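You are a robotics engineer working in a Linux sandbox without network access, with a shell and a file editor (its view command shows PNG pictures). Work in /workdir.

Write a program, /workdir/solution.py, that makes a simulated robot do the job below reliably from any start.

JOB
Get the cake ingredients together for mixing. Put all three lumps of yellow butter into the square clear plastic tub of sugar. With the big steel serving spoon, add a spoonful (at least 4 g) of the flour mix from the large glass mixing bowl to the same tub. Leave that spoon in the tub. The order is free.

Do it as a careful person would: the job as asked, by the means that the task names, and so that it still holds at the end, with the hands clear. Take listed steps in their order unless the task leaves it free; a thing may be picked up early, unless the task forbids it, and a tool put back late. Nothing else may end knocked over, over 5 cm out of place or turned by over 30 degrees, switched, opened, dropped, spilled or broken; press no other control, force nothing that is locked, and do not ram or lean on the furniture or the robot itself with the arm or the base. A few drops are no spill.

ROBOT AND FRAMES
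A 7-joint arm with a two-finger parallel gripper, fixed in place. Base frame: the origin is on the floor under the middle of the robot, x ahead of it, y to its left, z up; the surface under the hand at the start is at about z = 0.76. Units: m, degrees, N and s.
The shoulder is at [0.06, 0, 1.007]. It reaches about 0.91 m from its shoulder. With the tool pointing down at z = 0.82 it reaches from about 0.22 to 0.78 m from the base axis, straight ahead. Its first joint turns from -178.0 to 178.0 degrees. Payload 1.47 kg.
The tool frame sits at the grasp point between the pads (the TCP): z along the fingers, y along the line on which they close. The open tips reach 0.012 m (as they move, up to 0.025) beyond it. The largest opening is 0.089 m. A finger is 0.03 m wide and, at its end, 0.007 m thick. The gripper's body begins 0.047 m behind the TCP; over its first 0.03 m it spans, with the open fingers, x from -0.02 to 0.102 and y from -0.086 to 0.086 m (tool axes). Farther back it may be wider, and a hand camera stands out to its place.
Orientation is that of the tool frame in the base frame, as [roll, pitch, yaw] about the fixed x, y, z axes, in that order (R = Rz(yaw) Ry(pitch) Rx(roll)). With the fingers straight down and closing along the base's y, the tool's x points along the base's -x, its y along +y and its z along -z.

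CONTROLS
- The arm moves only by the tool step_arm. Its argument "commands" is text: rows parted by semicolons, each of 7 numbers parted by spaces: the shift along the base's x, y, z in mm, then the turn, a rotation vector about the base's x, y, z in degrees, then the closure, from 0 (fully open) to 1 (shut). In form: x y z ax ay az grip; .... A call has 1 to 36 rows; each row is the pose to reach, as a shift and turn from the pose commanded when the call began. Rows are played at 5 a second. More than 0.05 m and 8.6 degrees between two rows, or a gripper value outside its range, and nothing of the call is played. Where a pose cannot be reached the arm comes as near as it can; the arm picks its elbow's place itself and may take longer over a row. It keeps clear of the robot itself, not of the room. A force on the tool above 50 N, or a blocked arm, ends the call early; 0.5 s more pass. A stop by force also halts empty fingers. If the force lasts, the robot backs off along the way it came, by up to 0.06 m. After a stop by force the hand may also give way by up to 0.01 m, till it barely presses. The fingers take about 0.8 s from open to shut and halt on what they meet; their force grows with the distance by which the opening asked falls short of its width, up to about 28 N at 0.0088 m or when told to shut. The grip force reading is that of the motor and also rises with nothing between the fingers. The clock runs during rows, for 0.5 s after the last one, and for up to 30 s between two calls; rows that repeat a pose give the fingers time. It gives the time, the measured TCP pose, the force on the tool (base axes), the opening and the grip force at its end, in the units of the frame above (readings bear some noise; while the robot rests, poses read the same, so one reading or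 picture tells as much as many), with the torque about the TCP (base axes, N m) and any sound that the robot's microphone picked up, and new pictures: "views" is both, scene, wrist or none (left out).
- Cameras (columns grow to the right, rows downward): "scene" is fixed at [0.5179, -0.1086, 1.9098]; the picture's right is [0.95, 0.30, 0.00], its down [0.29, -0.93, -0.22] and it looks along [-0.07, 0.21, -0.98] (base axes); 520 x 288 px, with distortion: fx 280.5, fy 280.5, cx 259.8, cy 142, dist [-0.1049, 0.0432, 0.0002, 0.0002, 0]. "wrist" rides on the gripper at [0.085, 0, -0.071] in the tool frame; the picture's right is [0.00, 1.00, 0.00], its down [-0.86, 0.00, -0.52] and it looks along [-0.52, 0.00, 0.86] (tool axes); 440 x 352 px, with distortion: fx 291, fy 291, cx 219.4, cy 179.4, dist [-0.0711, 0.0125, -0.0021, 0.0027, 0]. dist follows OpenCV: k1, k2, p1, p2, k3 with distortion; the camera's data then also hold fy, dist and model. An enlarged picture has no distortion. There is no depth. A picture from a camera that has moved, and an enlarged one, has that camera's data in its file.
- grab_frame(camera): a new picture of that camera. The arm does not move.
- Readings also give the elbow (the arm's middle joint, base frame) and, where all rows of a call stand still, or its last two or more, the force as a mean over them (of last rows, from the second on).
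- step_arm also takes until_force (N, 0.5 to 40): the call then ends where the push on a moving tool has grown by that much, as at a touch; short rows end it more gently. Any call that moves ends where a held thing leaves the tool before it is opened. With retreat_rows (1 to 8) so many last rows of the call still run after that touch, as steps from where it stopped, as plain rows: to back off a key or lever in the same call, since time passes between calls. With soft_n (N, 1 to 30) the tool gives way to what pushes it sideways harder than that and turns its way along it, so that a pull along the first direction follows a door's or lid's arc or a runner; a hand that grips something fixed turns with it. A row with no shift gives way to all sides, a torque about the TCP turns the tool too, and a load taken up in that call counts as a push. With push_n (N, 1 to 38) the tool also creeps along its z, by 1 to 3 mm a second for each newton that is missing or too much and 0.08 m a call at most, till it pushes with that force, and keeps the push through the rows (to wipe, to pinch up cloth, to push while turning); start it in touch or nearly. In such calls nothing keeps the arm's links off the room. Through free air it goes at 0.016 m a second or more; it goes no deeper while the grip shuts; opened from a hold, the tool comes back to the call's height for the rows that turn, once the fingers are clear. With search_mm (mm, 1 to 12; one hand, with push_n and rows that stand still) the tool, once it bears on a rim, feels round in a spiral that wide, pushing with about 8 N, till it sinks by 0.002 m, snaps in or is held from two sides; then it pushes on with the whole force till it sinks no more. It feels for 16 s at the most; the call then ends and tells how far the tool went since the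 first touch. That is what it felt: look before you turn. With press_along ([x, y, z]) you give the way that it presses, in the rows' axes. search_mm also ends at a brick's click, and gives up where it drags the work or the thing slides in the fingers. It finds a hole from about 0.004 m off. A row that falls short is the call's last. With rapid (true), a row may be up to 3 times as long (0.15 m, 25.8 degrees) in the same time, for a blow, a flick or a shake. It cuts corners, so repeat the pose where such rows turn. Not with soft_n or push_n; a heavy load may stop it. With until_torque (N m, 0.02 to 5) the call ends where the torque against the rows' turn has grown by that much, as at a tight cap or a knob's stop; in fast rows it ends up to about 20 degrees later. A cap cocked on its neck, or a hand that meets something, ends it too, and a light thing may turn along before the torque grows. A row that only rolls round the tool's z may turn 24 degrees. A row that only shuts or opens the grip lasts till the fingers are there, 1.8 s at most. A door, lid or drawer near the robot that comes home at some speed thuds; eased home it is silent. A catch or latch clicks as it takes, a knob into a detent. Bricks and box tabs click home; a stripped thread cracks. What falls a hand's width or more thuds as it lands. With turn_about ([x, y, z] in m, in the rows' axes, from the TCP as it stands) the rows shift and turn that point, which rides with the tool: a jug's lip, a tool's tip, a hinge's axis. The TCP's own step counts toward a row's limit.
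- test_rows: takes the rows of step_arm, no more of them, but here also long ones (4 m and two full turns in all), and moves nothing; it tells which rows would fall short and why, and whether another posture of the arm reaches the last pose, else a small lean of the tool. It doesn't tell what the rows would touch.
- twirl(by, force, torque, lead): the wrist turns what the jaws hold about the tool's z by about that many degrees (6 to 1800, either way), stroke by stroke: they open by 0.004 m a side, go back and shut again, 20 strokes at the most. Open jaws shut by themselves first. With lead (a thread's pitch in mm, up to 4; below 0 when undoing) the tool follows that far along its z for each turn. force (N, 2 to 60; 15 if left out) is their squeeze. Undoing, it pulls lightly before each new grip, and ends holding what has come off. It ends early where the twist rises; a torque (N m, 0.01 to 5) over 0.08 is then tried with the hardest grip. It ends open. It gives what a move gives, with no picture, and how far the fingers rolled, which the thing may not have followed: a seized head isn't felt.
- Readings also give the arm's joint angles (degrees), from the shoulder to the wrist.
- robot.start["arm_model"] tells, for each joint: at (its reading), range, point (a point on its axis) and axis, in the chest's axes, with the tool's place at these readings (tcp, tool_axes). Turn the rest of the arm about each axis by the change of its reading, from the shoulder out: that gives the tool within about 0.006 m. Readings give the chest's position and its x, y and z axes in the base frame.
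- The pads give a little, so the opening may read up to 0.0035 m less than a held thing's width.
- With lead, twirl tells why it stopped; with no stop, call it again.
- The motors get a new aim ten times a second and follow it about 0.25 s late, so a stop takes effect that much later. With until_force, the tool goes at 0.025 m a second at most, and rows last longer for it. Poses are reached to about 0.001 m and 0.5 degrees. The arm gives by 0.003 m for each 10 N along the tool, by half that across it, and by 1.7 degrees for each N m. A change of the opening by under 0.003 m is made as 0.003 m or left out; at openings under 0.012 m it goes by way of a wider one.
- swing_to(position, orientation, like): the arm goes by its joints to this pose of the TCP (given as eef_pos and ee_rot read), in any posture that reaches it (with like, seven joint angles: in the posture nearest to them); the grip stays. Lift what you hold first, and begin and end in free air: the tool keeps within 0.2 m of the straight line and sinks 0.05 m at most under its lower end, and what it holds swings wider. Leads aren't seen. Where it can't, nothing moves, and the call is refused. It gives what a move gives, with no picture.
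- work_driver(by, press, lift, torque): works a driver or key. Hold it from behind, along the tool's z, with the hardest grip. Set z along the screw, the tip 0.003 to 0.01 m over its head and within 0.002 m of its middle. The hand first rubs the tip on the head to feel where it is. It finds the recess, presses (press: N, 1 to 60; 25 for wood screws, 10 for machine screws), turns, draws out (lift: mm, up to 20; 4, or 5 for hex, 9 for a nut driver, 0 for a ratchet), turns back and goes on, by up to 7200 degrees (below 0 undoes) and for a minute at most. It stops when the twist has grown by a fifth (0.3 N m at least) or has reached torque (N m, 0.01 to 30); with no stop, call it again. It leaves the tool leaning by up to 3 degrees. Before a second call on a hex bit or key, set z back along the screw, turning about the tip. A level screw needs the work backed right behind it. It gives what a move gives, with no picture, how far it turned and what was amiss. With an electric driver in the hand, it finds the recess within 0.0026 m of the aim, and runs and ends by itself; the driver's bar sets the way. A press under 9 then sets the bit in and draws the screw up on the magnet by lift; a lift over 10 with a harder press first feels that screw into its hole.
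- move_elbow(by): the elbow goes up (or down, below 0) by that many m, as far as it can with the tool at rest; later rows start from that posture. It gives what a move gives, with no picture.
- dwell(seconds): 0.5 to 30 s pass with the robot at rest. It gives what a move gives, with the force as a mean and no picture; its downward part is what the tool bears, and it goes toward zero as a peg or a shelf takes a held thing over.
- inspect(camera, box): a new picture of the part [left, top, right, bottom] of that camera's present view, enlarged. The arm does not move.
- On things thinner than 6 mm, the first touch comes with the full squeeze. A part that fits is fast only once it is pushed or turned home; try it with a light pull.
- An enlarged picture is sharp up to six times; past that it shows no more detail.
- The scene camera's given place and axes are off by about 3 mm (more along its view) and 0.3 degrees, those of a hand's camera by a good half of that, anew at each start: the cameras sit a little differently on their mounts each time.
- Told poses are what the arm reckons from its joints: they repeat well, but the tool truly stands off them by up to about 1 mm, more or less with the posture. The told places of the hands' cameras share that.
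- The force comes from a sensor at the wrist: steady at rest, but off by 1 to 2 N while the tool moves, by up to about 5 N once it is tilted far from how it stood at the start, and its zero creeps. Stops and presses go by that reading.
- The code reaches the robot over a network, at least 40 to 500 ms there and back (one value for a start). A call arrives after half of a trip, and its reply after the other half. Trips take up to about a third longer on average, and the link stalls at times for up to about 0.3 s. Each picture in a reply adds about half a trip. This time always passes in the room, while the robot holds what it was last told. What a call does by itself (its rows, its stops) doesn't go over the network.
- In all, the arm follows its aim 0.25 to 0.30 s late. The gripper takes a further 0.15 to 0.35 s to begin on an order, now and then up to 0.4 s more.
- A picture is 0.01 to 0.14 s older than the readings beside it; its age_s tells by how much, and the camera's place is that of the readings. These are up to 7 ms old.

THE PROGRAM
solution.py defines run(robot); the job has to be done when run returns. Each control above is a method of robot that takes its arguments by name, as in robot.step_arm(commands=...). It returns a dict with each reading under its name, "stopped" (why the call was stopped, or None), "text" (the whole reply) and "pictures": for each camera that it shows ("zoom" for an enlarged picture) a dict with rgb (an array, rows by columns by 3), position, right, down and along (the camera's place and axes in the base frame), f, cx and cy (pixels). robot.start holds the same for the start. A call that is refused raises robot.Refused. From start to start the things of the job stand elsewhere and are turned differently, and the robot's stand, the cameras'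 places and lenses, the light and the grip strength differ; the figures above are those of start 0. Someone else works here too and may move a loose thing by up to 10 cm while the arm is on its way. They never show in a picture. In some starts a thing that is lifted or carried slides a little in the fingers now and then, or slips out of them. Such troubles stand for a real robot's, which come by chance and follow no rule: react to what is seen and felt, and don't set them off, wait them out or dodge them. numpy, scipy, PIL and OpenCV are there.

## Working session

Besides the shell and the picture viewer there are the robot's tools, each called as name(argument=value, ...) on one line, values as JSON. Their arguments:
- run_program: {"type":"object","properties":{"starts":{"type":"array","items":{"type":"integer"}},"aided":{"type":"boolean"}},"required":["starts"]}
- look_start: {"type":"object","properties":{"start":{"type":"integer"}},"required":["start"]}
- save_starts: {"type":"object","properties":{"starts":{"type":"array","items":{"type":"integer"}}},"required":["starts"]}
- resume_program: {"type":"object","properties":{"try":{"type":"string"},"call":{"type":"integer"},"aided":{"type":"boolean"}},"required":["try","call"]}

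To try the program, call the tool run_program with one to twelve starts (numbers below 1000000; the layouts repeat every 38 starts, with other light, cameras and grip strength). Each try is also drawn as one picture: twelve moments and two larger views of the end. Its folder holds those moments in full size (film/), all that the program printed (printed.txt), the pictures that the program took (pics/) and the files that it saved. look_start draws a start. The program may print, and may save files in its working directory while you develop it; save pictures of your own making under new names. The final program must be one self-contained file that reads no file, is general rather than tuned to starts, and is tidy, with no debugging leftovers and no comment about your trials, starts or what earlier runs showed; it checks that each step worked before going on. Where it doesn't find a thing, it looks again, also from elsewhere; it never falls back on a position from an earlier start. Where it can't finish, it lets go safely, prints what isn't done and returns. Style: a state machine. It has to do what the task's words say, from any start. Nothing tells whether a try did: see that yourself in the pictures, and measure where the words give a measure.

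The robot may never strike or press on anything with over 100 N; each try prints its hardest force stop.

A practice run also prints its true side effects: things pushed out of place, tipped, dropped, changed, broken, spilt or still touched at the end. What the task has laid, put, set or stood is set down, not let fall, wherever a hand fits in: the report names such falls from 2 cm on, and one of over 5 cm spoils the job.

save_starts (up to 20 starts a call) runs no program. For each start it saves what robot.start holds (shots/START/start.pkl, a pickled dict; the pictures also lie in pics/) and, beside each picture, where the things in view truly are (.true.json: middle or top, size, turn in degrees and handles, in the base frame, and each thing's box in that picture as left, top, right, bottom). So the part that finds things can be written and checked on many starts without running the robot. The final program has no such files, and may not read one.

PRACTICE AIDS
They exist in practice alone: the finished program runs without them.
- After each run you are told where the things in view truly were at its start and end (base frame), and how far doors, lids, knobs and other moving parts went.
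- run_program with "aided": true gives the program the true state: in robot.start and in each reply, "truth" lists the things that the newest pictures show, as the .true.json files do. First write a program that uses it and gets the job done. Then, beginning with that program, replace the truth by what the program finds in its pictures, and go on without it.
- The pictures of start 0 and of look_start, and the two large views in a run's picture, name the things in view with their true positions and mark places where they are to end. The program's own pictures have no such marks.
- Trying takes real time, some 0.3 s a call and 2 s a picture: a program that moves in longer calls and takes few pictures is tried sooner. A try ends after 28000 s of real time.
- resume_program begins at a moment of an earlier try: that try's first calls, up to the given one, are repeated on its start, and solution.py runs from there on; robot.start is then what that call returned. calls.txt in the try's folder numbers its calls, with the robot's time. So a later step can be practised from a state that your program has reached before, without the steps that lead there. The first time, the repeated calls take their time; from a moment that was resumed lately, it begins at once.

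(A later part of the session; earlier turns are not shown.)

View /workdir/tmp/m.png

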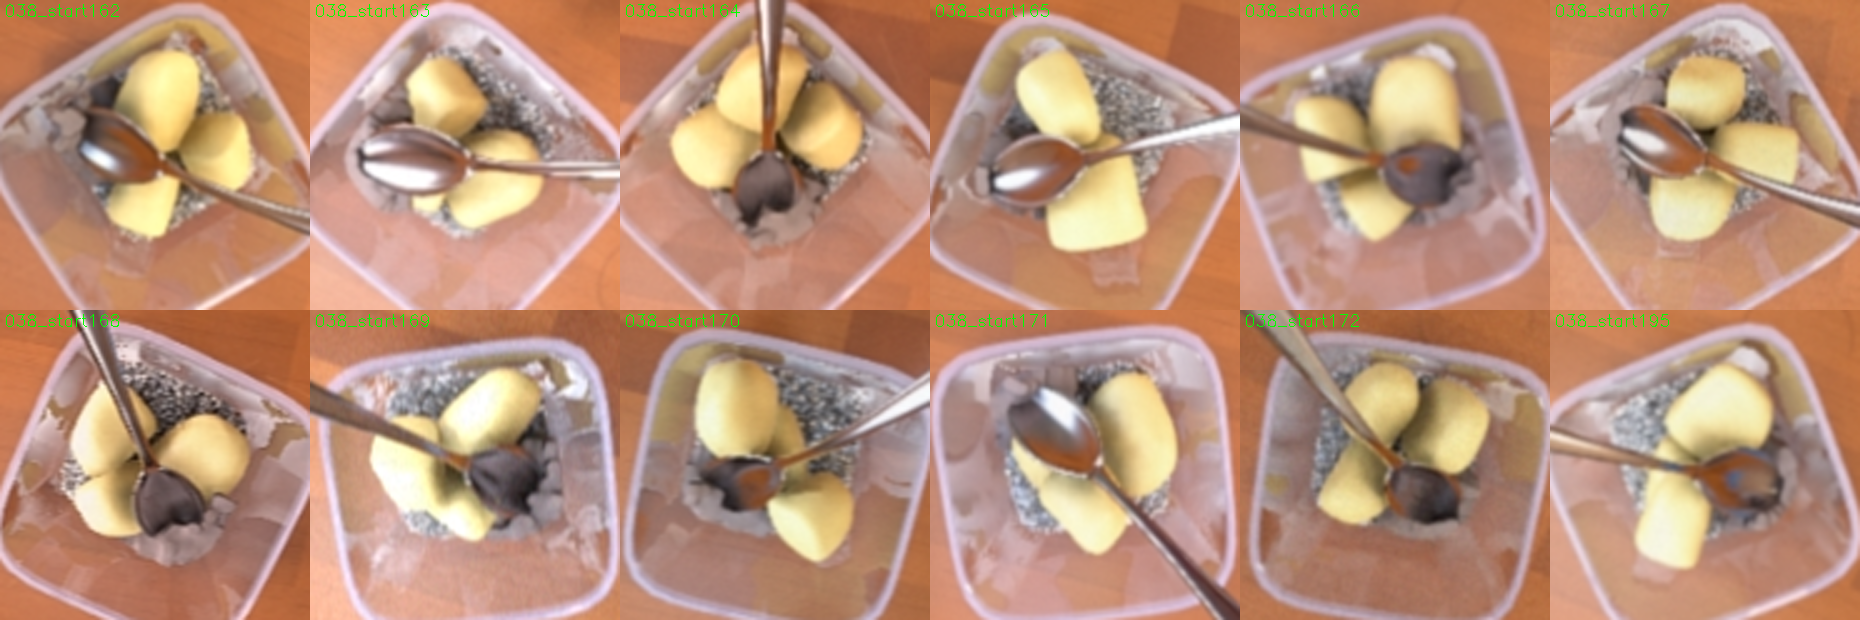

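run_program(starts=[173,174,175,176,177,178,179,180,181,182,183,184])

```text
start 173: the program ran to its end; ended at 319 s after 140 calls; force stops 0; side effects: none; picture: runs/039_start173/film.png
truly, at the start (base frame, m): butter piece middle [0.37, 0.245, 0.784], turned -41.0 degrees; clear plastic tub middle [0.534, 0.093, 0.831], turned 81.0 degrees; butter piece middle [0.622, 0.307, 0.789], turned -146.0 degrees; butter piece middle [0.601, 0.214, 0.782], turned -129.0 degrees; steel serving spoon middle [0.752, -0.11, 0.833], turned -173.0 degrees; large glass mixing bowl middle [0.704, -0.117, 0.813], turned -90.0 degrees
truly, at the end (base frame, m): butter piece middle [0.547, 0.066, 0.798], turned -168.0 degrees; clear plastic tub middle [0.534, 0.092, 0.831], turned 81.0 degrees; butter piece middle [0.528, 0.116, 0.797], turned -54.0 degrees; butter piece middle [0.557, 0.098, 0.819], turned 167.0 degrees; steel serving spoon middle [0.56, 0.11, 0.864], turned -145.0 degrees; large glass mixing bowl middle [0.704, -0.117, 0.813], turned -90.0 degrees; baking powder lid middle [0.844, -0.048, 0.857], turned -105.0 degrees; steel salt mill middle [0.768, 0.3, 0.812], turned -90.0 degrees
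truly, parts that move: salt mill plunger slides from 0 (shut) to 16 (open) mm: -0 at the start, -0 to -0 on the way, -0 at the end
Done: the butter, a spoonful of flour and the spoon are in the tub.

start 174: the program ran to its end; ended at 317 s after 138 calls; force stops 0; side effects: none; picture: runs/039_start174/film.png
truly, at the start (base frame, m): butter piece middle [0.673, 0.061, 0.784], turned 131.0 degrees; clear plastic tub middle [0.541, -0.009, 0.831], turned -7.0 degrees; butter piece middle [0.277, 0.234, 0.789], turned 139.0 degrees; butter piece middle [0.707, 0.34, 0.782], turned 120.0 degrees; steel serving spoon middle [0.702, -0.26, 0.833], turned -173.0 degrees; large glass mixing bowl middle [0.654, -0.267, 0.813], turned -90.0 degrees
truly, at the end (base frame, m): butter piece middle [0.525, 0.0, 0.793], turned 134.0 degrees; clear plastic tub middle [0.542, -0.009, 0.831], turned -7.0 degrees; butter piece middle [0.562, -0.031, 0.801], turned 66.0 degrees; butter piece middle [0.574, 0.015, 0.798], turned 100.0 degrees; steel serving spoon middle [0.569, 0.01, 0.867], turned -141.0 degrees; large glass mixing bowl middle [0.654, -0.267, 0.813], turned -90.0 degrees; salt mill plunger middle [0.718, 0.151, 0.878], slid to -0.0 (shut 0.0, open 0.016); steel salt mill middle [0.718, 0.151, 0.812], turned -90.0 degrees; baking powder lid middle [0.794, -0.198, 0.857], turned -105.0 degrees; strawberry middle [0.776, 0.06, 0.781], turned 8.0 degrees; strawberry middle [0.797, 0.028, 0.78], turned -134.0 degrees; strawberry middle [0.794, 0.078, 0.784], turned 71.0 degrees; strawberry middle [0.78, 0.104, 0.781], turned 33.0 degrees; strawberry middle [0.817, 0.014, 0.788], turned -168.0 degrees; strawberry middle [0.806,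 0.101, 0.797], turned -40.0 degrees; strawberry middle [0.814, 0.049, 0.784], turned -62.0 degrees
truly, parts that move: salt mill plunger slides from 0 (shut) to 16 (open) mm: -0 at the start, -0 to -0 on the way, -0 at the end
Done: the butter, a spoonful of flour and the spoon are in the tub.

start 175: the program ran to its end; ended at 327 s after 138 calls; force stops 0; side effects: none; picture: runs/039_start175/film.png
truly, at the start (base frame, m): butter piece middle [0.543, 0.556, 0.784], turned -29.0 degrees; clear plastic tub middle [0.584, 0.232, 0.831], turned -60.0 degrees; butter piece middle [0.396, 0.499, 0.789], turned 174.0 degrees; butter piece middle [0.474, 0.513, 0.782], turned 125.0 degrees; steel serving spoon middle [0.702, -0.01, 0.833], turned -173.0 degrees; large glass mixing bowl middle [0.654, -0.017, 0.813], turned -90.0 degrees
truly, at the end (base frame, m): butter piece middle [0.56, 0.228, 0.794], turned -139.0 degrees; clear plastic tub middle [0.584, 0.232, 0.831], turned -60.0 degrees; butter piece middle [0.594, 0.265, 0.801], turned 108.0 degrees; butter piece middle [0.606, 0.23, 0.798], turned 75.0 degrees; steel serving spoon middle [0.59, 0.264, 0.866], turned -102.0 degrees; large glass mixing bowl middle [0.654, -0.017, 0.813], turned -90.0 degrees; salt mill plunger middle [0.718, 0.4, 0.878], slid to -0.0 (shut 0.0, open 0.016); steel salt mill middle [0.718, 0.4, 0.812], turned -90.0 degrees; baking powder lid middle [0.794, 0.052, 0.857], turned -105.0 degrees; strawberry middle [0.776, 0.31, 0.781], turned 8.0 degrees; strawberry middle [0.797, 0.278, 0.78], turned -134.0 degrees; strawberry middle [0.794, 0.328, 0.784], turned 71.0 degrees; strawberry middle [0.817, 0.264, 0.788], turned -168.0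 degrees; strawberry middle [0.807, 0.351, 0.797], turned -40.0 degrees; strawberry middle [0.78, 0.354, 0.781], turned 33.0 degrees; strawberry middle [0.827, 0.325, 0.804], turned 44.0 degrees
truly, parts that move: salt mill plunger slides from 0 (shut) to 16 (open) mm: -0 at the start, -0 to -0 on the way, -0 at the end
Done: the butter, a spoonful of flour and the spoon are in the tub.

start 176: the program ran to its end; ended at 650 s after 315 calls; force stops 0; side effects: none; picture: runs/039_start176/film.png
truly, at the start (base frame, m): butter piece middle [0.341, 0.056, 0.784], turned -122.0 degrees; clear plastic tub middle [0.595, 0.137, 0.831], turned 166.0 degrees; butter piece middle [0.467, 0.323, 0.789], turned 178.0 degrees; butter piece middle [0.448, 0.14, 0.782], turned 43.0 degrees; steel serving spoon middle [0.702, -0.11, 0.833], turned -173.0 degrees; large glass mixing bowl middle [0.654, -0.117, 0.813], turned -90.0 degrees
truly, at the end (base frame, m): butter piece middle [0.619, 0.151, 0.811], turned -79.0 degrees; clear plastic tub middle [0.595, 0.138, 0.831], turned 166.0 degrees; butter piece middle [0.604, 0.125, 0.791], turned 120.0 degrees; butter piece middle [0.591, 0.17, 0.798], turned -169.0 degrees; steel serving spoon middle [0.625, 0.154, 0.87], turned -150.0 degrees; large glass mixing bowl middle [0.654, -0.117, 0.813], turned -90.0 degrees
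truly, parts that move: salt mill plunger slides from 0 (shut) to 16 (open) mm: -0 at the start, -0 to -0 on the way, -0 at the end
check: the arm did not reach its pose (it fell short)
size_up_spoon: the spoon is not to be seen in the bowl
size_up_spoon: the spoon is not to be seen in the bowl
size_up_spoon: the spoon is not to be seen in the bowl
size_up_spoon: the spoon is not to be seen in the bowl
size_up_spoon: the spoon is not to be seen in the bowl
size_up_spoon: the spoon is not to be seen in the bowl
size_up_spoon: the spoon is not to be seen in the bowl
size_up_spoon: the spoon is not to be seen in the bowl
size_up_spoon: the spoon is not to be seen in the bowl
size_up_spoon: the spoon is not to be seen in the bowl
size_up_spoon: the spoon is not to be seen in the bowl
size_up_spoon: the spoon is not to be seen in the bowl
size_up_spoon: the spoon is not to be seen in the bowl
size_up_spoon: the spoon is not to be seen in the bowl
size_up_spoon: the spoon is not to be seen in the bowl
Not done. Not known to be in the tub: the spoon.

start 177: the program ran to its end; ended at 283 s after 138 calls; force stops 0; side effects: none; picture: runs/039_start177/film.png
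truly, at the start (base frame, m): butter piece middle [0.463, 0.477, 0.784], turned -105.0 degrees; clear plastic tub middle [0.496, 0.142, 0.831], turned 95.0 degrees; butter piece middle [0.354, 0.315, 0.789], turned 144.0 degrees; butter piece middle [0.632, 0.31, 0.782], turned 132.0 degrees; steel serving spoon middle [0.702, -0.06, 0.833], turned -173.0 degrees; large glass mixing bowl middle [0.654, -0.067, 0.813], turned -90.0 degrees
truly, at the end (base frame, m): butter piece middle [0.475, 0.148, 0.798], turned 80.0 degrees; clear plastic tub middle [0.496, 0.141, 0.831], turned 95.0 degrees; butter piece middle [0.496, 0.116, 0.797], turned 78.0 degrees; butter piece middle [0.502, 0.168, 0.795], turned 139.0 degrees; steel serving spoon middle [0.523, 0.168, 0.876], turned -132.0 degrees; large glass mixing bowl middle [0.654, -0.067, 0.813], turned -90.0 degrees; salt mill plunger middle [0.718, 0.35, 0.878], slid to -0.0 (shut 0.0, open 0.016); baking powder lid middle [0.794, 0.002, 0.857], turned -105.0 degrees; steel salt mill middle [0.718, 0.35, 0.812], turned -90.0 degrees; strawberry middle [0.776, 0.26, 0.781], turned 8.0 degrees
truly, parts that move: salt mill plunger slides from 0 (shut) to 16 (open) mm: -0 at the start, -0 to -0 on the way, -0 at the end
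Done: the butter, a spoonful of flour and the spoon are in the tub.

start 178: the program ran to its end; ended at 361 s after 172 calls; force stops 0; side effects: none; picture: runs/039_start178/film.png
truly, at the start (base frame, m): butter piece middle [0.393, 0.075, 0.784], turned -79.0 degrees; clear plastic tub middle [0.597, 0.206, 0.831], turned -175.0 degrees; butter piece middle [0.499, 0.364, 0.789], turned 76.0 degrees; butter piece middle [0.588, 0.524, 0.782], turned 70.0 degrees; steel serving spoon middle [0.702, -0.06, 0.833], turned -173.0 degrees; large glass mixing bowl middle [0.654, -0.067, 0.813], turned -90.0 degrees
truly, at the end (base frame, m): butter piece middle [0.576, 0.186, 0.799], turned 144.0 degrees; clear plastic tub middle [0.597, 0.206, 0.831], turned -175.0 degrees; butter piece middle [0.622, 0.196, 0.799], turned 154.0 degrees; butter piece middle [0.578, 0.23, 0.797], turned 66.0 degrees; steel serving spoon middle [0.621, 0.238, 0.88], turned -126.0 degrees; large glass mixing bowl middle [0.654, -0.067, 0.813], turned -90.0 degrees; salt mill plunger middle [0.718, 0.35, 0.878], slid to -0.0 (shut 0.0, open 0.016); steel salt mill middle [0.718, 0.35, 0.812], turned -90.0 degrees; strawberry middle [0.776, 0.26, 0.781], turned 8.0 degrees; baking powder lid middle [0.794, 0.002, 0.857], turned -105.0 degrees; strawberry middle [0.797, 0.228, 0.78], turned -134.0 degrees; strawberry middle [0.807, 0.301, 0.797], turned -40.0 degrees; strawberry middle [0.794, 0.278, 0.784], turned 71.0 degrees; strawberry middle [0.78, 0.304, 0.781], turned 33.0 degrees; strawberry middle [0.827, 0.275, 0.804], turned 44.0 degrees; strawberry middle [0.817, 0.214, 0.788], turned -168.0 degrees
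truly, parts that move: salt mill plunger slides from 0 (shut) to 16 (open) mm: -0 at the start, -0 to -0 on the way, -0 at the end; kitchen scale tare button slides from 0 (shut) to 2 (open) mm: -0 at the start, -0 to -0 on the way, -0 at the end
grip_lump: the lump is not between the fingers
Done: the butter, a spoonful of flour and the spoon are in the tub.

start 179: the program ran to its end; ended at 338 s after 145 calls; force stops 0; side effects: none; picture: runs/039_start179/film.png
truly, at the start (base frame, m): butter piece middle [0.552, 0.388, 0.784], turned 87.0 degrees; clear plastic tub middle [0.427, 0.113, 0.831], turned 1.0 degrees; butter piece middle [0.515, 0.445, 0.789], turned 100.0 degrees; butter piece middle [0.429, 0.486, 0.782], turned -180.0 degrees; steel serving spoon middle [0.702, -0.06, 0.833], turned -173.0 degrees; large glass mixing bowl middle [0.654, -0.067, 0.813], turned -90.0 degrees
truly, at the end (base frame, m): butter piece middle [0.449, 0.14, 0.802], turned 49.0 degrees; clear plastic tub middle [0.427, 0.114, 0.831], turned 1.0 degrees; butter piece middle [0.409, 0.093, 0.796], turned 40.0 degrees; butter piece middle [0.449, 0.103, 0.806], turned -98.0 degrees; steel serving spoon middle [0.451, 0.091, 0.868], turned 136.0 degrees; large glass mixing bowl middle [0.654, -0.067, 0.813], turned -90.0 degrees; salt mill plunger middle [0.718, 0.35, 0.878], slid to -0.0 (shut 0.0, open 0.016)
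truly, parts that move: salt mill plunger slides from 0 (shut) to 16 (open) mm: -0 at the start, -0 to -0 on the way, -0 at the end
Done: the butter, a spoonful of flour and the spoon are in the tub.

start 180: the program ran to its end; ended at 308 s after 148 calls; force stops 0; side effects: none; picture: runs/039_start180/film.png
truly, at the start (base frame, m): butter piece middle [0.45, 0.432, 0.784], turned -29.0 degrees; clear plastic tub middle [0.603, 0.242, 0.831], turned -165.0 degrees; butter piece middle [0.545, 0.559, 0.789], turned 76.0 degrees; butter piece middle [0.628, 0.484, 0.782], turned -174.0 degrees; steel serving spoon middle [0.702, -0.01, 0.833], turned -173.0 degrees; large glass mixing bowl middle [0.654, -0.017, 0.813], turned -90.0 degrees
truly, at the end (base frame, m): butter piece middle [0.633, 0.237, 0.795], turned -89.0 degrees; clear plastic tub middle [0.603, 0.242, 0.831], turned -165.0 degrees; butter piece middle [0.58, 0.234, 0.798], turned 61.0 degrees; butter piece middle [0.598, 0.273, 0.807], turned -85.0 degrees; steel serving spoon middle [0.62, 0.277, 0.878], turned -115.0 degrees; large glass mixing bowl middle [0.654, -0.017, 0.813], turned -90.0 degrees; salt mill plunger middle [0.718, 0.4, 0.878], slid to -0.0 (shut 0.0, open 0.016); steel salt mill middle [0.718, 0.4, 0.812], turned -90.0 degrees; baking powder lid middle [0.794, 0.052, 0.857], turned -105.0 degrees; strawberry middle [0.776, 0.31, 0.781], turned 8.0 degrees; strawberry middle [0.797, 0.278, 0.78], turned -134.0 degrees; strawberry middle [0.794, 0.328, 0.784], turned 71.0 degrees; strawberry middle [0.817, 0.264, 0.788], turned -168.0 degrees; strawberry middle [0.807, 0.351, 0.797], turned -40.0 degrees; strawberry middle [0.827, 0.325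, 0.804], turned 44.0 degrees; strawberry middle [0.78, 0.354, 0.781], turned 33.0 degrees
truly, parts that move: salt mill plunger slides from 0 (shut) to 16 (open) mm: -0 at the start, -0 to -0 on the way, -0 at the end; kitchen scale tare button slides from 0 (shut) to 2 (open) mm: -0 at the start, -0 to -0 on the way, -0 at the end
Done: the butter, a spoonful of flour and the spoon are in the tub.

start 181: the program ran to its end; ended at 296 s after 137 calls; force stops 0; side effects: none; picture: runs/039_start181/film.png
truly, at the start (base frame, m): butter piece middle [0.268, 0.248, 0.784], turned 29.0 degrees; clear plastic tub middle [0.553, 0.233, 0.831], turned 62.0 degrees; butter piece middle [0.509, 0.6, 0.789], turned 172.0 degrees; butter piece middle [0.557, 0.476, 0.782], turned 151.0 degrees; steel serving spoon middle [0.702, -0.01, 0.833], turned -173.0 degrees; large glass mixing bowl middle [0.654, -0.017, 0.813], turned -90.0 degrees
truly, at the end (base frame, m): butter piece middle [0.565, 0.221, 0.822], turned 9.0 degrees; clear plastic tub middle [0.553, 0.233, 0.831], turned 63.0 degrees; butter piece middle [0.546, 0.208, 0.798], turned 89.0 degrees; butter piece middle [0.569, 0.252, 0.794], turned -109.0 degrees; steel serving spoon middle [0.563, 0.201, 0.869], turned 109.0 degrees; large glass mixing bowl middle [0.654, -0.017, 0.813], turned -90.0 degrees; salt mill plunger middle [0.718, 0.4, 0.878], slid to -0.0 (shut 0.0, open 0.016); steel salt mill middle [0.718, 0.4, 0.812], turned -90.0 degrees; baking powder lid middle [0.794, 0.052, 0.857], turned -105.0 degrees; strawberry middle [0.776, 0.31, 0.781], turned 8.0 degrees; strawberry middle [0.797, 0.278, 0.78], turned -134.0 degrees; strawberry middle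 [0.794, 0.328, 0.784], turned 71.0 degrees; strawberry middle [0.817, 0.264, 0.788], turned -168.0 degrees; strawberry middle [0.78, 0.354, 0.781], turned 33.0 degrees; strawberry middle [0.807, 0.351, 0.797], turned -40.0 degrees; strawberry middle [0.814, 0.299, 0.784], turned -62.0 degrees
truly, parts that move: salt mill plunger slides from 0 (shut) to 16 (open) mm: -0 at the start, -0 to -0 on the way, -0 at the end
Done: the butter, a spoonful of flour and the spoon are in the tub.

start 182: the program ran to its end; ended at 292 s after 139 calls; force stops 0; side effects: none; picture: runs/039_start182/film.png
truly, at the start (base frame, m): butter piece middle [0.541, 0.214, 0.784], turned 78.0 degrees; clear plastic tub middle [0.49, 0.051, 0.831], turned 60.0 degrees; butter piece middle [0.656, 0.136, 0.789], turned 166.0 degrees; butter piece middle [0.569, 0.456, 0.782], turned 163.0 degrees; steel serving spoon middle [0.752, -0.11, 0.833], turned -173.0 degrees; large glass mixing bowl middle [0.704, -0.117, 0.813], turned -90.0 degrees
truly, at the end (base frame, m): butter piece middle [0.461, 0.046, 0.8], turned 103.0 degrees; clear plastic tub middle [0.49, 0.051, 0.831], turned 60.0 degrees; butter piece middle [0.511, 0.023, 0.8], turned -66.0 degrees; butter piece middle [0.509, 0.067, 0.795], turned 101.0 degrees; steel serving spoon middle [0.499, 0.019, 0.867], turned 105.0 degrees; large glass mixing bowl middle [0.704, -0.117, 0.813], turned -90.0 degrees; salt mill plunger middle [0.768, 0.301, 0.878], slid to -0.0 (shut 0.0, open 0.016); baking powder lid middle [0.844, -0.048, 0.857], turned -105.0 degrees
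truly, parts that move: salt mill plunger slides from 0 (shut) to 16 (open) mm: -0 at the start, -0 to -0 on the way, -0 at the end; kitchen scale tare button slides from 0 (shut) to 2 (open) mm: -0 at the start, -0 to -0 on the way, -0 at the end
Done: the butter, a spoonful of flour and the spoon are in the tub.

start 183: the program ran to its end; ended at 420 s after 147 calls; force stops 0; side effects: none; picture: runs/039_start183/film.png
truly, at the start (base frame, m): butter piece middle [0.123, 0.603, 0.784], turned 51.0 degrees; clear plastic tub middle [0.345, 0.61, 0.831], turned -29.0 degrees; butter piece middle [0.016, 0.876, 0.789], turned -89.0 degrees; butter piece middle [0.076, 0.556, 0.782], turned -152.0 degrees; steel serving spoon middle [0.539, 0.525, 0.833], turned -128.0 degrees; large glass mixing bowl middle [0.51, 0.486, 0.813], turned -45.0 degrees
truly, at the end (base frame, m): butter piece middle [0.372, 0.62, 0.813], turned -140.0 degrees; clear plastic tub middle [0.345, 0.61, 0.831], turned -29.0 degrees; butter piece middle [0.345, 0.604, 0.791], turned 14.0 degrees; butter piece middle [0.326, 0.639, 0.799], turned -77.0 degrees; steel serving spoon middle [0.375, 0.619, 0.865], turned -164.0 degrees; large glass mixing bowl middle [0.51, 0.486, 0.813], turned -45.0 degrees; salt mill plunger middle [0.259, 0.826, 0.878], slid to -0.0 (shut 0.0, open 0.016); baking powder lid middle [0.56, 0.634, 0.857], turned -60.0 degrees; white baking powder tub middle [0.56, 0.634, 0.81], turned -60.0 degrees; steel salt mill middle [0.259, 0.826, 0.812], turned -45.0 degrees; strawberry middle [0.364, 0.803, 0.781], turned 53.0 degrees; strawberry middle [0.426, 0.8, 0.788], turned -123.0 degrees; gold butter wrapper middle [0.493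, 0.707, 0.788], turned -67.0 degrees; strawberry middle [0.402, 0.795, 0.78], turned -89.0 degrees; strawberry middle [0.43, 0.84, 0.804], turned -63.0 degrees; strawberry middle [0.399, 0.823, 0.784], turned -17.0 degrees
truly, parts that move: salt mill plunger slides from 0 (shut) to 16 (open) mm: -0 at the start, -0 to -0 on the way, -0 at the end
grip_lump: the lump is not between the fingers
Done: the butter, a spoonful of flour and the spoon are in the tub.

start 184: the program ran to its end; ended at 306 s after 140 calls; force stops 0; side effects: none; picture: runs/039_start184/film.png
truly, at the start (base frame, m): butter piece middle [0.453, 0.318, 0.784], turned -23.0 degrees; clear plastic tub middle [0.576, 0.174, 0.831], turned -163.0 degrees; butter piece middle [0.586, 0.577, 0.789], turned 117.0 degrees; butter piece middle [0.614, 0.29, 0.782], turned -132.0 degrees; steel serving spoon middle [0.752, -0.06, 0.833], turned -173.0 degrees; large glass mixing bowl middle [0.704, -0.067, 0.813], turned -90.0 degrees
truly, at the end (base frame, m): butter piece middle [0.598, 0.181, 0.795], turned -13.0 degrees; clear plastic tub middle [0.576, 0.174, 0.831], turned -163.0 degrees; butter piece middle [0.557, 0.177, 0.794], turned 45.0 degrees; butter piece middle [0.583, 0.202, 0.813], turned -162.0 degrees; steel serving spoon middle [0.592, 0.206, 0.873], turned -118.0 degrees; large glass mixing bowl middle [0.704, -0.067, 0.813], turned -90.0 degrees; salt mill plunger middle [0.768, 0.35, 0.878], slid to -0.0 (shut 0.0, open 0.016); steel salt mill middle [0.768, 0.35, 0.812], turned -90.0 degrees; baking powder lid middle [0.844, 0.002, 0.857], turned -105.0 degrees; strawberry middle [0.826, 0.26, 0.781], turned 8.0 degrees; strawberry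 middle [0.847, 0.228, 0.78], turned -134.0 degrees; strawberry middle [0.844, 0.278, 0.784], turned 71.0 degrees; strawberry middle [0.83, 0.304, 0.781], turned 33.0 degrees; strawberry middle [0.867, 0.214, 0.788], turned -168.0 degrees; strawberry middle [0.857, 0.301, 0.797], turned -40.0 degrees; strawberry middle [0.864, 0.249, 0.784], turned -62.0 degrees
truly, parts that move: salt mill plunger slides from 0 (shut) to 16 (open) mm: -0 at the start, -0 to -0 on the way, -0 at the end
Done: the butter, a spoonful of flour and the spoon are in the tub.
```

```bash
cd /workdir; grep -n "STATE" runs/039_start176/log.txt | head -40; awk '/STATE pour/{f=1} f' runs/039_start176/log.txt | head -60 | cut -c1-260
```

```text
1:STATE survey cpu 1.4
8:STATE size_up_lump cpu 5.0
13:STATE grip_lump cpu 10.1
33:STATE carry_lump cpu 10.3
37:STATE release_lump cpu 13.3
44:STATE survey cpu 14.3
51:STATE size_up_lump cpu 17.1
56:STATE grip_lump cpu 22.6
79:STATE carry_lump cpu 22.9
83:STATE release_lump cpu 24.9
90:STATE survey cpu 25.5
97:STATE size_up_lump cpu 27.9
101:STATE grip_lump cpu 33.4
128:STATE carry_lump cpu 33.6
132:STATE release_lump cpu 35.5
139:STATE survey cpu 36.0
144:STATE size_up_spoon cpu 38.2
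148:STATE grip_spoon cpu 38.9
153:STATE scoop cpu 39.0
157:STATE level_spoon cpu 39.3
161:STATE carry_spoon cpu 39.8
165:STATE pour cpu 40.6
170:STATE leave_spoon cpu 40.9
178:STATE check cpu 41.9
182:STATE recover cpu 42.4
186:STATE survey cpu 42.4
192:STATE size_up_spoon cpu 44.9
199:STATE recover cpu 47.5
203:STATE survey cpu 47.5
210:STATE size_up_spoon cpu 50.5
217:STATE recover cpu 53.2
221:STATE survey cpu 53.2
228:STATE size_up_spoon cpu 56.1
235:STATE recover cpu 58.8
239:STATE survey cpu 58.8
246:STATE size_up_spoon cpu 62.1
253:STATE recover cpu 64.1
257:STATE survey cpu 64.1
264:STATE size_up_spoon cpu 67.6
271:STATE recover cpu 70.0
STATE pour cpu 40.6
  123 step_arm t274.0 p[0.6106, 0.148, 0.9634] rot[179.7, -54.2, 31.1] F[0.1, 1.8, -0.4] gap 0.0085 sq 26.5 ask 0.0000 q[-42, 6, 61, 126, 110, 6, -122] 
  124 dwell t275.7 p[0.6107, 0.148, 0.9634] rot[179.8, -54.2, 31.0] F[0.07, 1.75, -0.42] M[-0.15, 0.03, -0.18] gap 0.0085 sq 27.0 q[-42, 6, 61, 126, 110, 6, -122] 
  125 grab_frame wrist
   -> True
STATE leave_spoon cpu 40.9
  126 step_arm t278.8 p[0.6091, 0.1468, 0.9561] rot[-179.7, -46.4, 30.7] F[0.0, 1.3, -0.3] gap 0.0085 sq 27.0 ask 0.0000 q[-40, 6, 60, 130, 72, 5, -83] 
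  127 step_arm t282.3 p[0.6087, 0.1469, 0.8915] rot[180.0, -46.1, 31.0] F[-0.2, 1.5, 0.0] gap 0.0085 sq 26.9 ask 0.0000 q[-50, 39, 80, 129, 71, -24, -101] 
  128 step_arm t283.8 p[0.6147, 0.1502, 0.8863] rot[-179.8, -42.4, 30.8] F[-0.1, 1.4, 0.2] gap 0.0085 sq 26.4 ask 0.0000 q[-43, 38, 74, 118, 96, -24, -125] 
  129 step_arm t285.3 p[0.6148, 0.1503, 0.8861] rot[-179.7, -42.4, 30.8] F[-0.2, 1.5, 0.1] gap 0.03 sq 0.0 ask 0.0300 q[-43, 38, 74, 118, 96, -24, -125] 
  130 step_arm t287.4 p[0.5977, 0.1404, 0.9289] rot[-179.7, -42.4, 30.8] F[-0.2, 1.6, 0.3] gap 0.03 sq 0.2 ask 0.0300 q[-52, 40, 86, 117, 106, -31, -136] 
  131 step_arm t289.9 p[0.5977, 0.1402, 1.0183] rot[-179.7, -42.3, 30.7] F[0.0, 1.3, 0.1] gap 0.03 sq 0.0 ask 0.0300 q[-53, 45, 98, 104, 115, -47, -149] 
   -> 
STATE check cpu 41.9
  132 step_arm t292.6 p[0.6011, 0.1422, 1.1156] rot[-179.8, -21.9, 16.4] F[-0.1, 0.6, 0.1] gap 0.0888 sq 0.0 ask 0.0888 q[3, 51, 71, 25, 119, -96, -168] 
     >> out of reach, approached as far as the arm can: row 7 (row 7: joint 6 at its end (1 is at the shoulder); short by 0.005 m and 3.0 degrees)
!! check: the arm did not reach its pose (it fell short)
STATE recover cpu 42.4
  133 dwell t294.3 p[0.6012, 0.1421, 1.1156] rot[-179.9, -21.9, 16.4] F[-0.01, 0.78, -0.02] M[-0.09, 0.0, -0.04] gap 0.0888 sq 0.1 q[3, 51, 71, 25, 119, -96, -168] 
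  134 step_arm t295.1 p[0.6012, 0.1421, 1.1156] rot[-179.9, -21.9, 16.4] F[0.1, 0.7, 0.1] gap 0.0888 sq 0.1 ask 0.0888 q[3, 51, 71, 25, 119, -96, -168] 
   -> 
STATE survey cpu 42.4
  135 step_arm t300.5 p[0.1738, -0.4039, 1.0998] rot[179.7, -9.9, -74.3] F[0.2, 0.3, -0.6] gap 0.0888 sq 0.1 ask 0.0888 q[-126, 24, 76, 81, 153, -83, -157] 
  136 swing_to t306.6 p[0.1743, -0.4041, 1.1002] rot[180.0, -10.0, -74.3] F[0.2, 0.0, -0.4] gap 0.0888 sq 0.1 q[-72, -19, -2, 117, -1, 72, 1] 
  137 grab_frame scene
  138 inspect scene
   -> (Tub(centre=array([0.595, 0.132, 0.902]), yaw=np.float64(-14.980230953979998)), array([ 0.655, -0.114,  0.866]), None, 163)
STATE size_up_spoon cpu 44.9
  139 step_arm t314.0 p[0.676, -0.1181, 1.0644] rot[179.9, -19.8, -10.8] F[-0.1, 0.4, -0.2] gap 0.0888 sq 0.1 ask 0.0888 q[-36, 16, 29, 90, -10, 57, 6] 
  140 swing_to t315.5 p[0.6761, -0.1181, 1.0648] rot[-179.9, -19.8, -10.8] F[0.2, 0.7, -0.3] gap 0.0888 sq 0.1 q[-10, 14, 0, 90, 0, 56, 0] 
  141 grab_frame wrist
  142 step_arm t318.9 p[0.6279, -0.1094, 1.1238] rot[-179.8, -20.3, -10.8] F[0.0, 0.7, -0.3] gap 0.0888 sq 0.1 ask 0.0888 q[-11, 4, 0, 94, 0, 62, 0] 
  143 grab_frame wrist
!! size_up_spoon: the spoon is not to be seen in the bowl
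STATE recover cpu 47.5
  144 dwell t321.7 p[0.628, -0.1094, 1.1236] rot[-179.8, -20.2, -10.8] F[0.01, 0.56, -0.28] M[-0.08, -0.01, -0.03] gap 0.0888 sq 0.1 q[-11, 4, 0, 94, 0, 62, 0] 
  145 step_arm t322.6 p[0.628, -0.1094, 1.1236] rot[-179.8, -20.2, -10.8] F[0.0, 0.6, -0.2] gap 0.0888 sq 0.0 ask 0.0888 q[-11, 4, 0, 94, 0, 62, 0] 
   -> 
STATE survey cpu 47.5
  146 step_arm t326.9 p[0.1737, -0.4046, 1.1003] rot[179.8, -10.3, -74.2] F[0.2, 0.1, -0.4] gap 0.0888 sq 0.0 ask 0.0888 q[-41, -22, -27, 117, -12, 73, 10] 
  147 swing_to t328.4 p[0.1743, -0.4042, 1.1] rot[179.8, -10.2, -74.2] F[0.4, 0.1, -0.5] gap 0.0888 sq 0.0 q[-72, -20, -2, 118, -1, 72, 1] 
  148 grab_frame scene
  149 inspect scene
  150 inspect scene
   -> (Tub(centre=array([0.595, 0.132, 0.902]), yaw=np.float64(-14.980520468725501)), array([ 0.653, -0.121,  0.866]), None, 166)
STATE size_up_spoon cpu 50.5
  151 step_arm t336.7 p[0.6739, -0.1255, 1.0646] rot[-179.7, -19.7, -11.7] F[-0.1, 0.7, -0.3] gap 0.0888 sq 0.0 ask 0.0888 q[-37, 15, 29, 90, -9, 57, 6] 
  152 swing_to t338.1 p[0.6744, -0.126, 1.0647] rot[-180.0, -19.9, -11.5] F[-0.1, 1.0, -0.2] gap 0.0888 sq 0.1 q[-12, 14, 0, 90, 0, 56, 0] 
  153 grab_frame wrist
  154 step_arm t341.7 p[0.6268, -0.116, 1.1238] rot[-180.0, -19.9, -11.5] F[-0.1, 0.3, -0.3] gap 0.0888 sq 0.0 ask 0.0888 q[-12, 4, 0, 93, 0, 63, 0] 
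  155 grab_frame wrist
!! size_up_spoon: the spoon is not to be seen in the bowl
STATE recover cpu 53.2
  156 dwell t344.4 p[0.627, -0.116, 1.1236] rot[-180.0, -19.9, -11.5] F[0.01, 0.5, -0.34] M[-0.08, -0.01, -0.02] gap 0.0888 sq 0.1 q[-12, 4, 0, 93, 0, 63, 0] 
  157 step_arm t345.3 p[0.627, -0.116, 1.1236] rot[-180.0, -19.9, -11.5] F[-0.1, 0.4, -0.5] gap 0.0888 sq 0.2 ask 0.0888 q[-12, 4, 0, 93, 0, 63, 0] 
   -> 
STATE survey cpu 53.2
  158 step_arm t349.6 p[0.1732, -0.4041, 1.1] rot[180.0, -10.2, -74.4] F[0.2, 0.4, -0.3] gap 0.0888 sq 0.1 ask 0.0888 q[-42, -22, -26, 117, -12, 73, 10] 
  159 swing_to t351.1 p[0.174, -0.4047, 1.1003] rot[-180.0, -10.1, -74.3] F[0.2, 0.0, -0.2] gap 0.0888 sq 0.0 q[-72, -19, -2, 117, -1, 72, 1] 
  160 grab_frame scene
```

View /workdir/runs/039_start176/film.png

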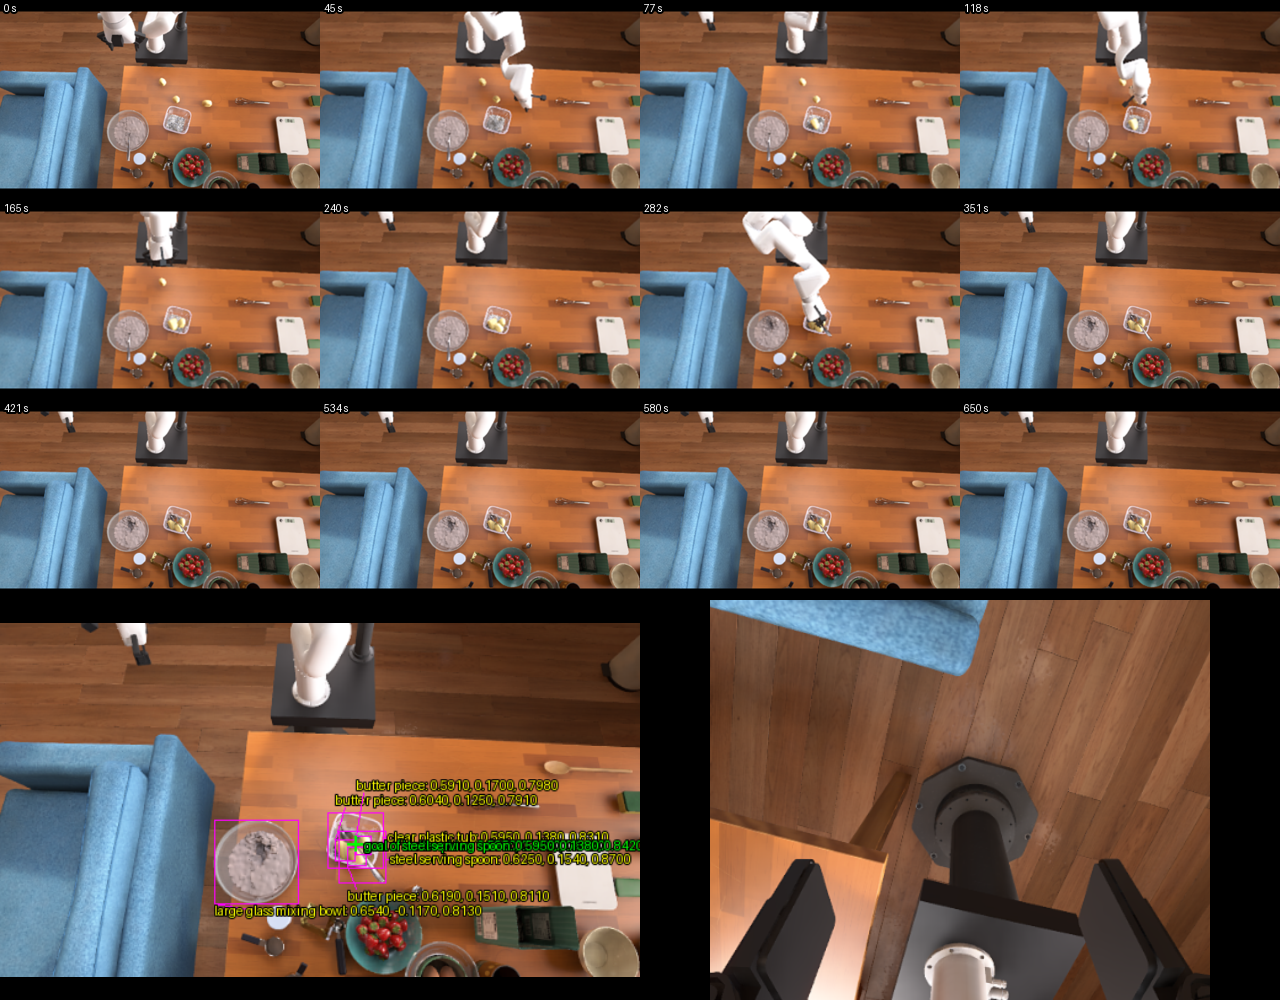

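```bash
cd /workdir; cat src/e_plan.py
```

```text
# ---------------------------------------------------------------- planning


def cheapest(options, feasible, what):
    """The first feasible option in the order of cost; options are (cost, option) pairs."""
    for _, option in sorted(options, key=lambda pair: pair[0]):
        if feasible(option):
            return option
    raise Trouble(f"no way was found to {what}")


def plan_overlook(model, target, distance):
    """A pose high above the table from which the wrist camera sees the target."""
    azimuth = model.azimuth(target)
    poses = [Pose.viewing(target, distance, azimuth, lean) for lean in (20, 5, 35, 50, 65)]
    return cheapest(enumerate(model.raised(pose, TRAVEL + 0.02) for pose in poses), model.reaches, "look there")


@dataclass
class Grip:
    """The pose in which the jaws close on a lump of this width, and the pose from which they come to it."""

    pose: Pose
    entry: Pose
    width: float


def plan_lump_grip(model, lump, views, tub, bowl, blocked):
    """The grip across a narrow side of the lump that keeps the hand and the arm farthest from everything else.

    A lump is widest at its foot, so the fingers go down almost to the table. One at the edge of the reach is taken
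    with the arm stretched out toward it and the TCP a little short of it. Grips like the blocked poses come last.
    """
    def room_round(points):
        return min(tub.clearance(points).min(), 1.0 if bowl is None else bowl_clearance(bowl, points).min())

    def feasible(grip):
        return (model.reaches(grip.pose, grip.entry.shifted(0.025 * UP))
                and room_round(model.forearm(grip.pose)) > ARM_RADIUS)

    masks = [(view, clutter(view, lump)) for view in views]
    azimuth = model.azimuth(lump.centre)
    usual = grid(lump.yaw + np.arange(0, 360, 15), (-30, -15, 0, 15, 25, 35, 45, 55), [0])
    stretched = grid(azimuth + np.arange(-20, 21, 10), [58], (0, 0.005, 0.01, 0.015))
    options = []
    for heading, lean, short in np.vstack([usual, stretched]):
        turn, skew = abs(wrap(heading - azimuth)), abs(wrap(heading - lump.yaw, 90))
        width = 2 * lump.extent(toward(heading + 90))
        if turn > 150 or width > 0.068:
            continue
        points = np.vstack([hand_points(width + JAW_ROOM), finger_points(width)])
        pose = Pose(lump.centre - short * toward(heading), heading, lean)
        pose = pose.shifted((TABLE + 0.005 - pose.to_base(points)[:, 2].min()) * UP)
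        awkward = (60 * max(width - 0.042, 0) + skew / 25 + (lump.slant(toward(heading + 90)) / 10) ** 2
                   + abs(lean - 10) / 50 + (turn / 130) ** 2 + short / 0.004 + 4 * sum(map(pose.is_like, blocked)))
        for rise, length in ((90, 0.055), (70, 0.14), (110, 0.14)):
            way = toward(heading, rise)
            path = np.outer(np.arange(0, 0.15, 0.02), way)[:, None]
            hand, wrist = ((pose.to_base(part) + path).reshape(-1, 3) for part in (points, wrist_points()))
            room = min(room_round(hand), room_round(wrist) - ARM_RADIUS)
            if room < 0.003:
                continue
            swept = np.vstack([hand, wrist - 0.7 * ARM_RADIUS * UP])
            covered = np.array([view.sample(mask, swept, 1.0) for view, mask in masks])
            exposed = np.interp(swept[:, 2] - TABLE, (0.06, 0.14, 0.23, 0.26), (1, 0.5, 0.2, 0))
            hidden = covered.min(0) * exposed
            risk = 2 * hidden.max() + 30 * hidden.mean() + 5 * (covered * exposed).mean() + 10 * ramp(room, 0.016, 0)
            options.append((awkward + risk + abs(rise - 90) / 15, Grip(pose, pose.shifted(length * way), width)))
    return cheapest(options, feasible, "grip the lump")


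def lowest_clear(tub, points, margin):
    """How far points above the tub can go straight down before they come within the margin of its wall."""
    drops = np.arange(0, 0.25, 0.002)
    clear = tub.clearance(points - drops[:, None, None] * UP).min(-1) >= margin
    return drops[np.argmin(clear) - 1] if not clear.all() else drops[-1]


def plan_release(model, tub, headings, held, gap, butter, spoon_heading):
    """The pose with one of these headings that brings the held lump (points in tool axes) lowest over a free part
    of the tub's floor, away from the corner that the spoon's tip will need."""
    hand = hand_points(gap + RELEASE_ROOM)
    options = []
    for heading, lean, distance in grid(headings, range(-20, 21, 10), np.arange(-0.03, 0.031, 0.01)):
        turn = abs(wrap(heading - model.azimuth(tub.centre)))
        if turn > 140:
            continue
        high = Pose.holding(held.mean(0), tub.spot(heading, distance, TRAVEL), heading, lean)
        lump = high.to_base(held)
        drop = min(lowest_clear(tub, high.to_base(hand), 0.004), lowest_clear(tub, lump, 0.004))
        fall = lump[:, 2].min() - drop - SUGAR
        crowd = np.sum(np.linalg.norm((butter - lump.mean(0))[:, :2], axis=1) < 0.028)
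        in_the_way = 0 if spoon_heading is None else max(-distance * toward(heading) @ toward(spoon_heading), 0)
        cost = 100 * fall + 0.02 * crowd - 30 * abs(distance) + 80 * in_the_way + (turn / 200) ** 2
        if fall < 0.08:
            options.append((cost, high.shifted(-drop * UP)))
    return cheapest(options, lambda pose: model.reaches(pose, pose.shifted(0.1 * UP)), "lower the lump into the tub")


def within_reach(model, hold, station, place, heading, tilt):
    """The pose that brings a station of the spoon to a place, tilted no more beyond this than the reach demands."""
    poses = (hold.pose(station, place, heading, tilt + more) for more in range(0, 31, 3))
    return cheapest(enumerate(poses), model.reaches, "reach there with the spoon")


def plan_spoon_grip(model, spoon):
    """The hold and its pose. A tool that leans less than the spoon has the head in its camera's view."""
    def feasible(option):
        hold, pose = option
        return model.reaches(pose, pose.backed(0.06), hold.pose(Spoon.HEAD, dug_out(spoon), spoon.heading, SCOOPED))

    holds = [SpoonHold(pitch) for pitch in range(6, -9, -2)]
    poses = [hold.pose(hold.STATION, spoon.point(hold.STATION), spoon.heading, spoon.tilt) for hold in holds]
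    return cheapest(enumerate(zip(holds, poses)), feasible, "grip the spoon")


def dug_out(spoon):
    """Where the head of a spoon that is stuck in the flour comes out of it."""
    return at_height(spoon.point(Spoon.HEAD) - 0.025 * toward(spoon.heading), BOWL_RIM)


def plan_dig(model, hold, pose):
    """Poses that draw the buried head up and out of the flour until the spoon is nearly level."""
    spoon = hold.spoon(pose)
    places, tilts = np.linspace(spoon.point(Spoon.HEAD), dug_out(spoon), 4), np.linspace(spoon.tilt, SCOOPED, 4)
    return [within_reach(model, hold, Spoon.HEAD, place, spoon.heading, tilt)
            for place, tilt in zip(places[1:], tilts[1:])]


def plan_plunge(model, hold, bowl, heading):
    """Poses that take the held spoon's tip from above the bowl steeply into the flour, and push it on
    under the flour until the handle is down on the rim. The first pose has a spoon within the bowl however far it
    has swivelled down in the fingers."""
    steps = ((-0.07, 0.125, SETTLE), (0.02, 0.085, 52), (-0.012, 0.016, 52), (-0.056, 0.014, 34))
    middle = at_height(bowl, TABLE)
    return [within_reach(model, hold, Spoon.TIP, middle + distance * toward(heading) + height * UP, heading, tilt)
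            for distance, height, tilt in steps]


def over_bowl(model, bowl):
    return at_height(bowl - 0.045 * toward(model.azimuth(bowl)), CARRY)


def plan_turn(model, hold, pose, bowl, heading, tilt=SETTLE):
    """Poses that raise the spoon's head over the bowl and turn the spoon about it to this heading."""
    azimuth = model.azimuth(bowl)
    first, last = (azimuth + wrap(one - azimuth) for one in (pose.heading, heading))
    return [within_reach(model, hold, Spoon.HEAD, over_bowl(model, bowl), one, tilt)
            for one in np.linspace(first, last, int(abs(last - first) / 20) + 2)]


def plan_carry(model, hold, start, tub, heading):
    """Poses that take the spoon's head from a place straight to above the tub, as level as they can."""
    places = np.linspace(start, tub.spot(heading, -0.022, CARRY), 4)
    return [within_reach(model, hold, Spoon.HEAD, place, heading, LEVEL) for place in places]


def plan_pour(model, hold, tub, heading):
    """From flat to steep within the tub: the head sinks below the rim as it tilts."""
    steps = ((-0.042, 0.0, 12), (-0.04, -0.02, 24), (-0.038, -0.04, 40), (-0.035, -0.05, 60))
    return [within_reach(model, hold, Spoon.TIP, tub.spot(heading, distance, TUB_RIM + height), heading, tilt)
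            for distance, height, tilt in steps]


def plan_heading(model, hold, bowl, tub, butter):
    """The corner of the tub over which the handle is to point, so that the spoon gets there as level as it can
    and its tip finds room; None if the flour can't be brought there."""
    start, options = over_bowl(model, tub.centre if bowl is None else bowl), []
    for heading in tub.corners():
        turns = [wrap(heading - model.azimuth(place)) for place in (start, tub.centre)]
        if max(np.abs(turns)) > 150:
            continue
        try:
            tilt = hold.steepest(plan_carry(model, hold, start, tub, heading))
            plan_pour(model, hold, tub, heading)
        except Trouble:
            continue
        crowd = np.sum(np.linalg.norm((butter - tub.spot(heading, -0.04, 0))[:, :2], axis=1) < 0.022)
        options.append((tilt / 10 + (tilt / 12) ** 2 + crowd / 25 + abs(abs(turns[0]) - 70) / 90, heading))
    return min(options)[1] if options else None


def plan_spoon_rest(model, tub, hold, heading):
    """The pose, as near as the hand allows to how the spoon will lie, that brings its tip down to the sugar."""
    hand, outline = hand_points(SPOON_GAP), hold.outline()
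    options = []
    for distance, tilt in grid(np.arange(-0.052, -0.029, 0.004), range(40, 63, 2)):
        high = hold.pose(Spoon.TIP, tub.spot(heading, distance, TUB_RIM), heading, tilt)
        drop = min(lowest_clear(tub, high.to_base(hand), 0.004), lowest_clear(tub, high.to_base(outline), 0.0),
                   TUB_RIM - SUGAR + 0.005)
        low = high.shifted(-drop * UP)
        options.append((hold.spoon(low).centre[2] - drop, low))
    return cheapest(options, model.reaches, "stand the spoon in the tub")


def plan_spoon_lean(tub, hold, pose):
    """From a pose with the spoon's tip down, the one that leans it as far toward the rim as the hand allows."""
    hand, outline, spoon = hand_points(SPOON_GAP), hold.outline(), hold.spoon(pose)
    for tilt in np.arange(spoon.tilt, 30, -1.0):
        lower = hold.pose(Spoon.TIP, spoon.point(Spoon.TIP), spoon.heading, tilt)
        upper = lower.to_base(outline[outline[:, 0] > -0.03])
        if tub.clearance(lower.to_base(hand)).min() < 0.003 or tub.clearance(upper).min() < 0.003:
            break
        pose = lower
    return pose
```

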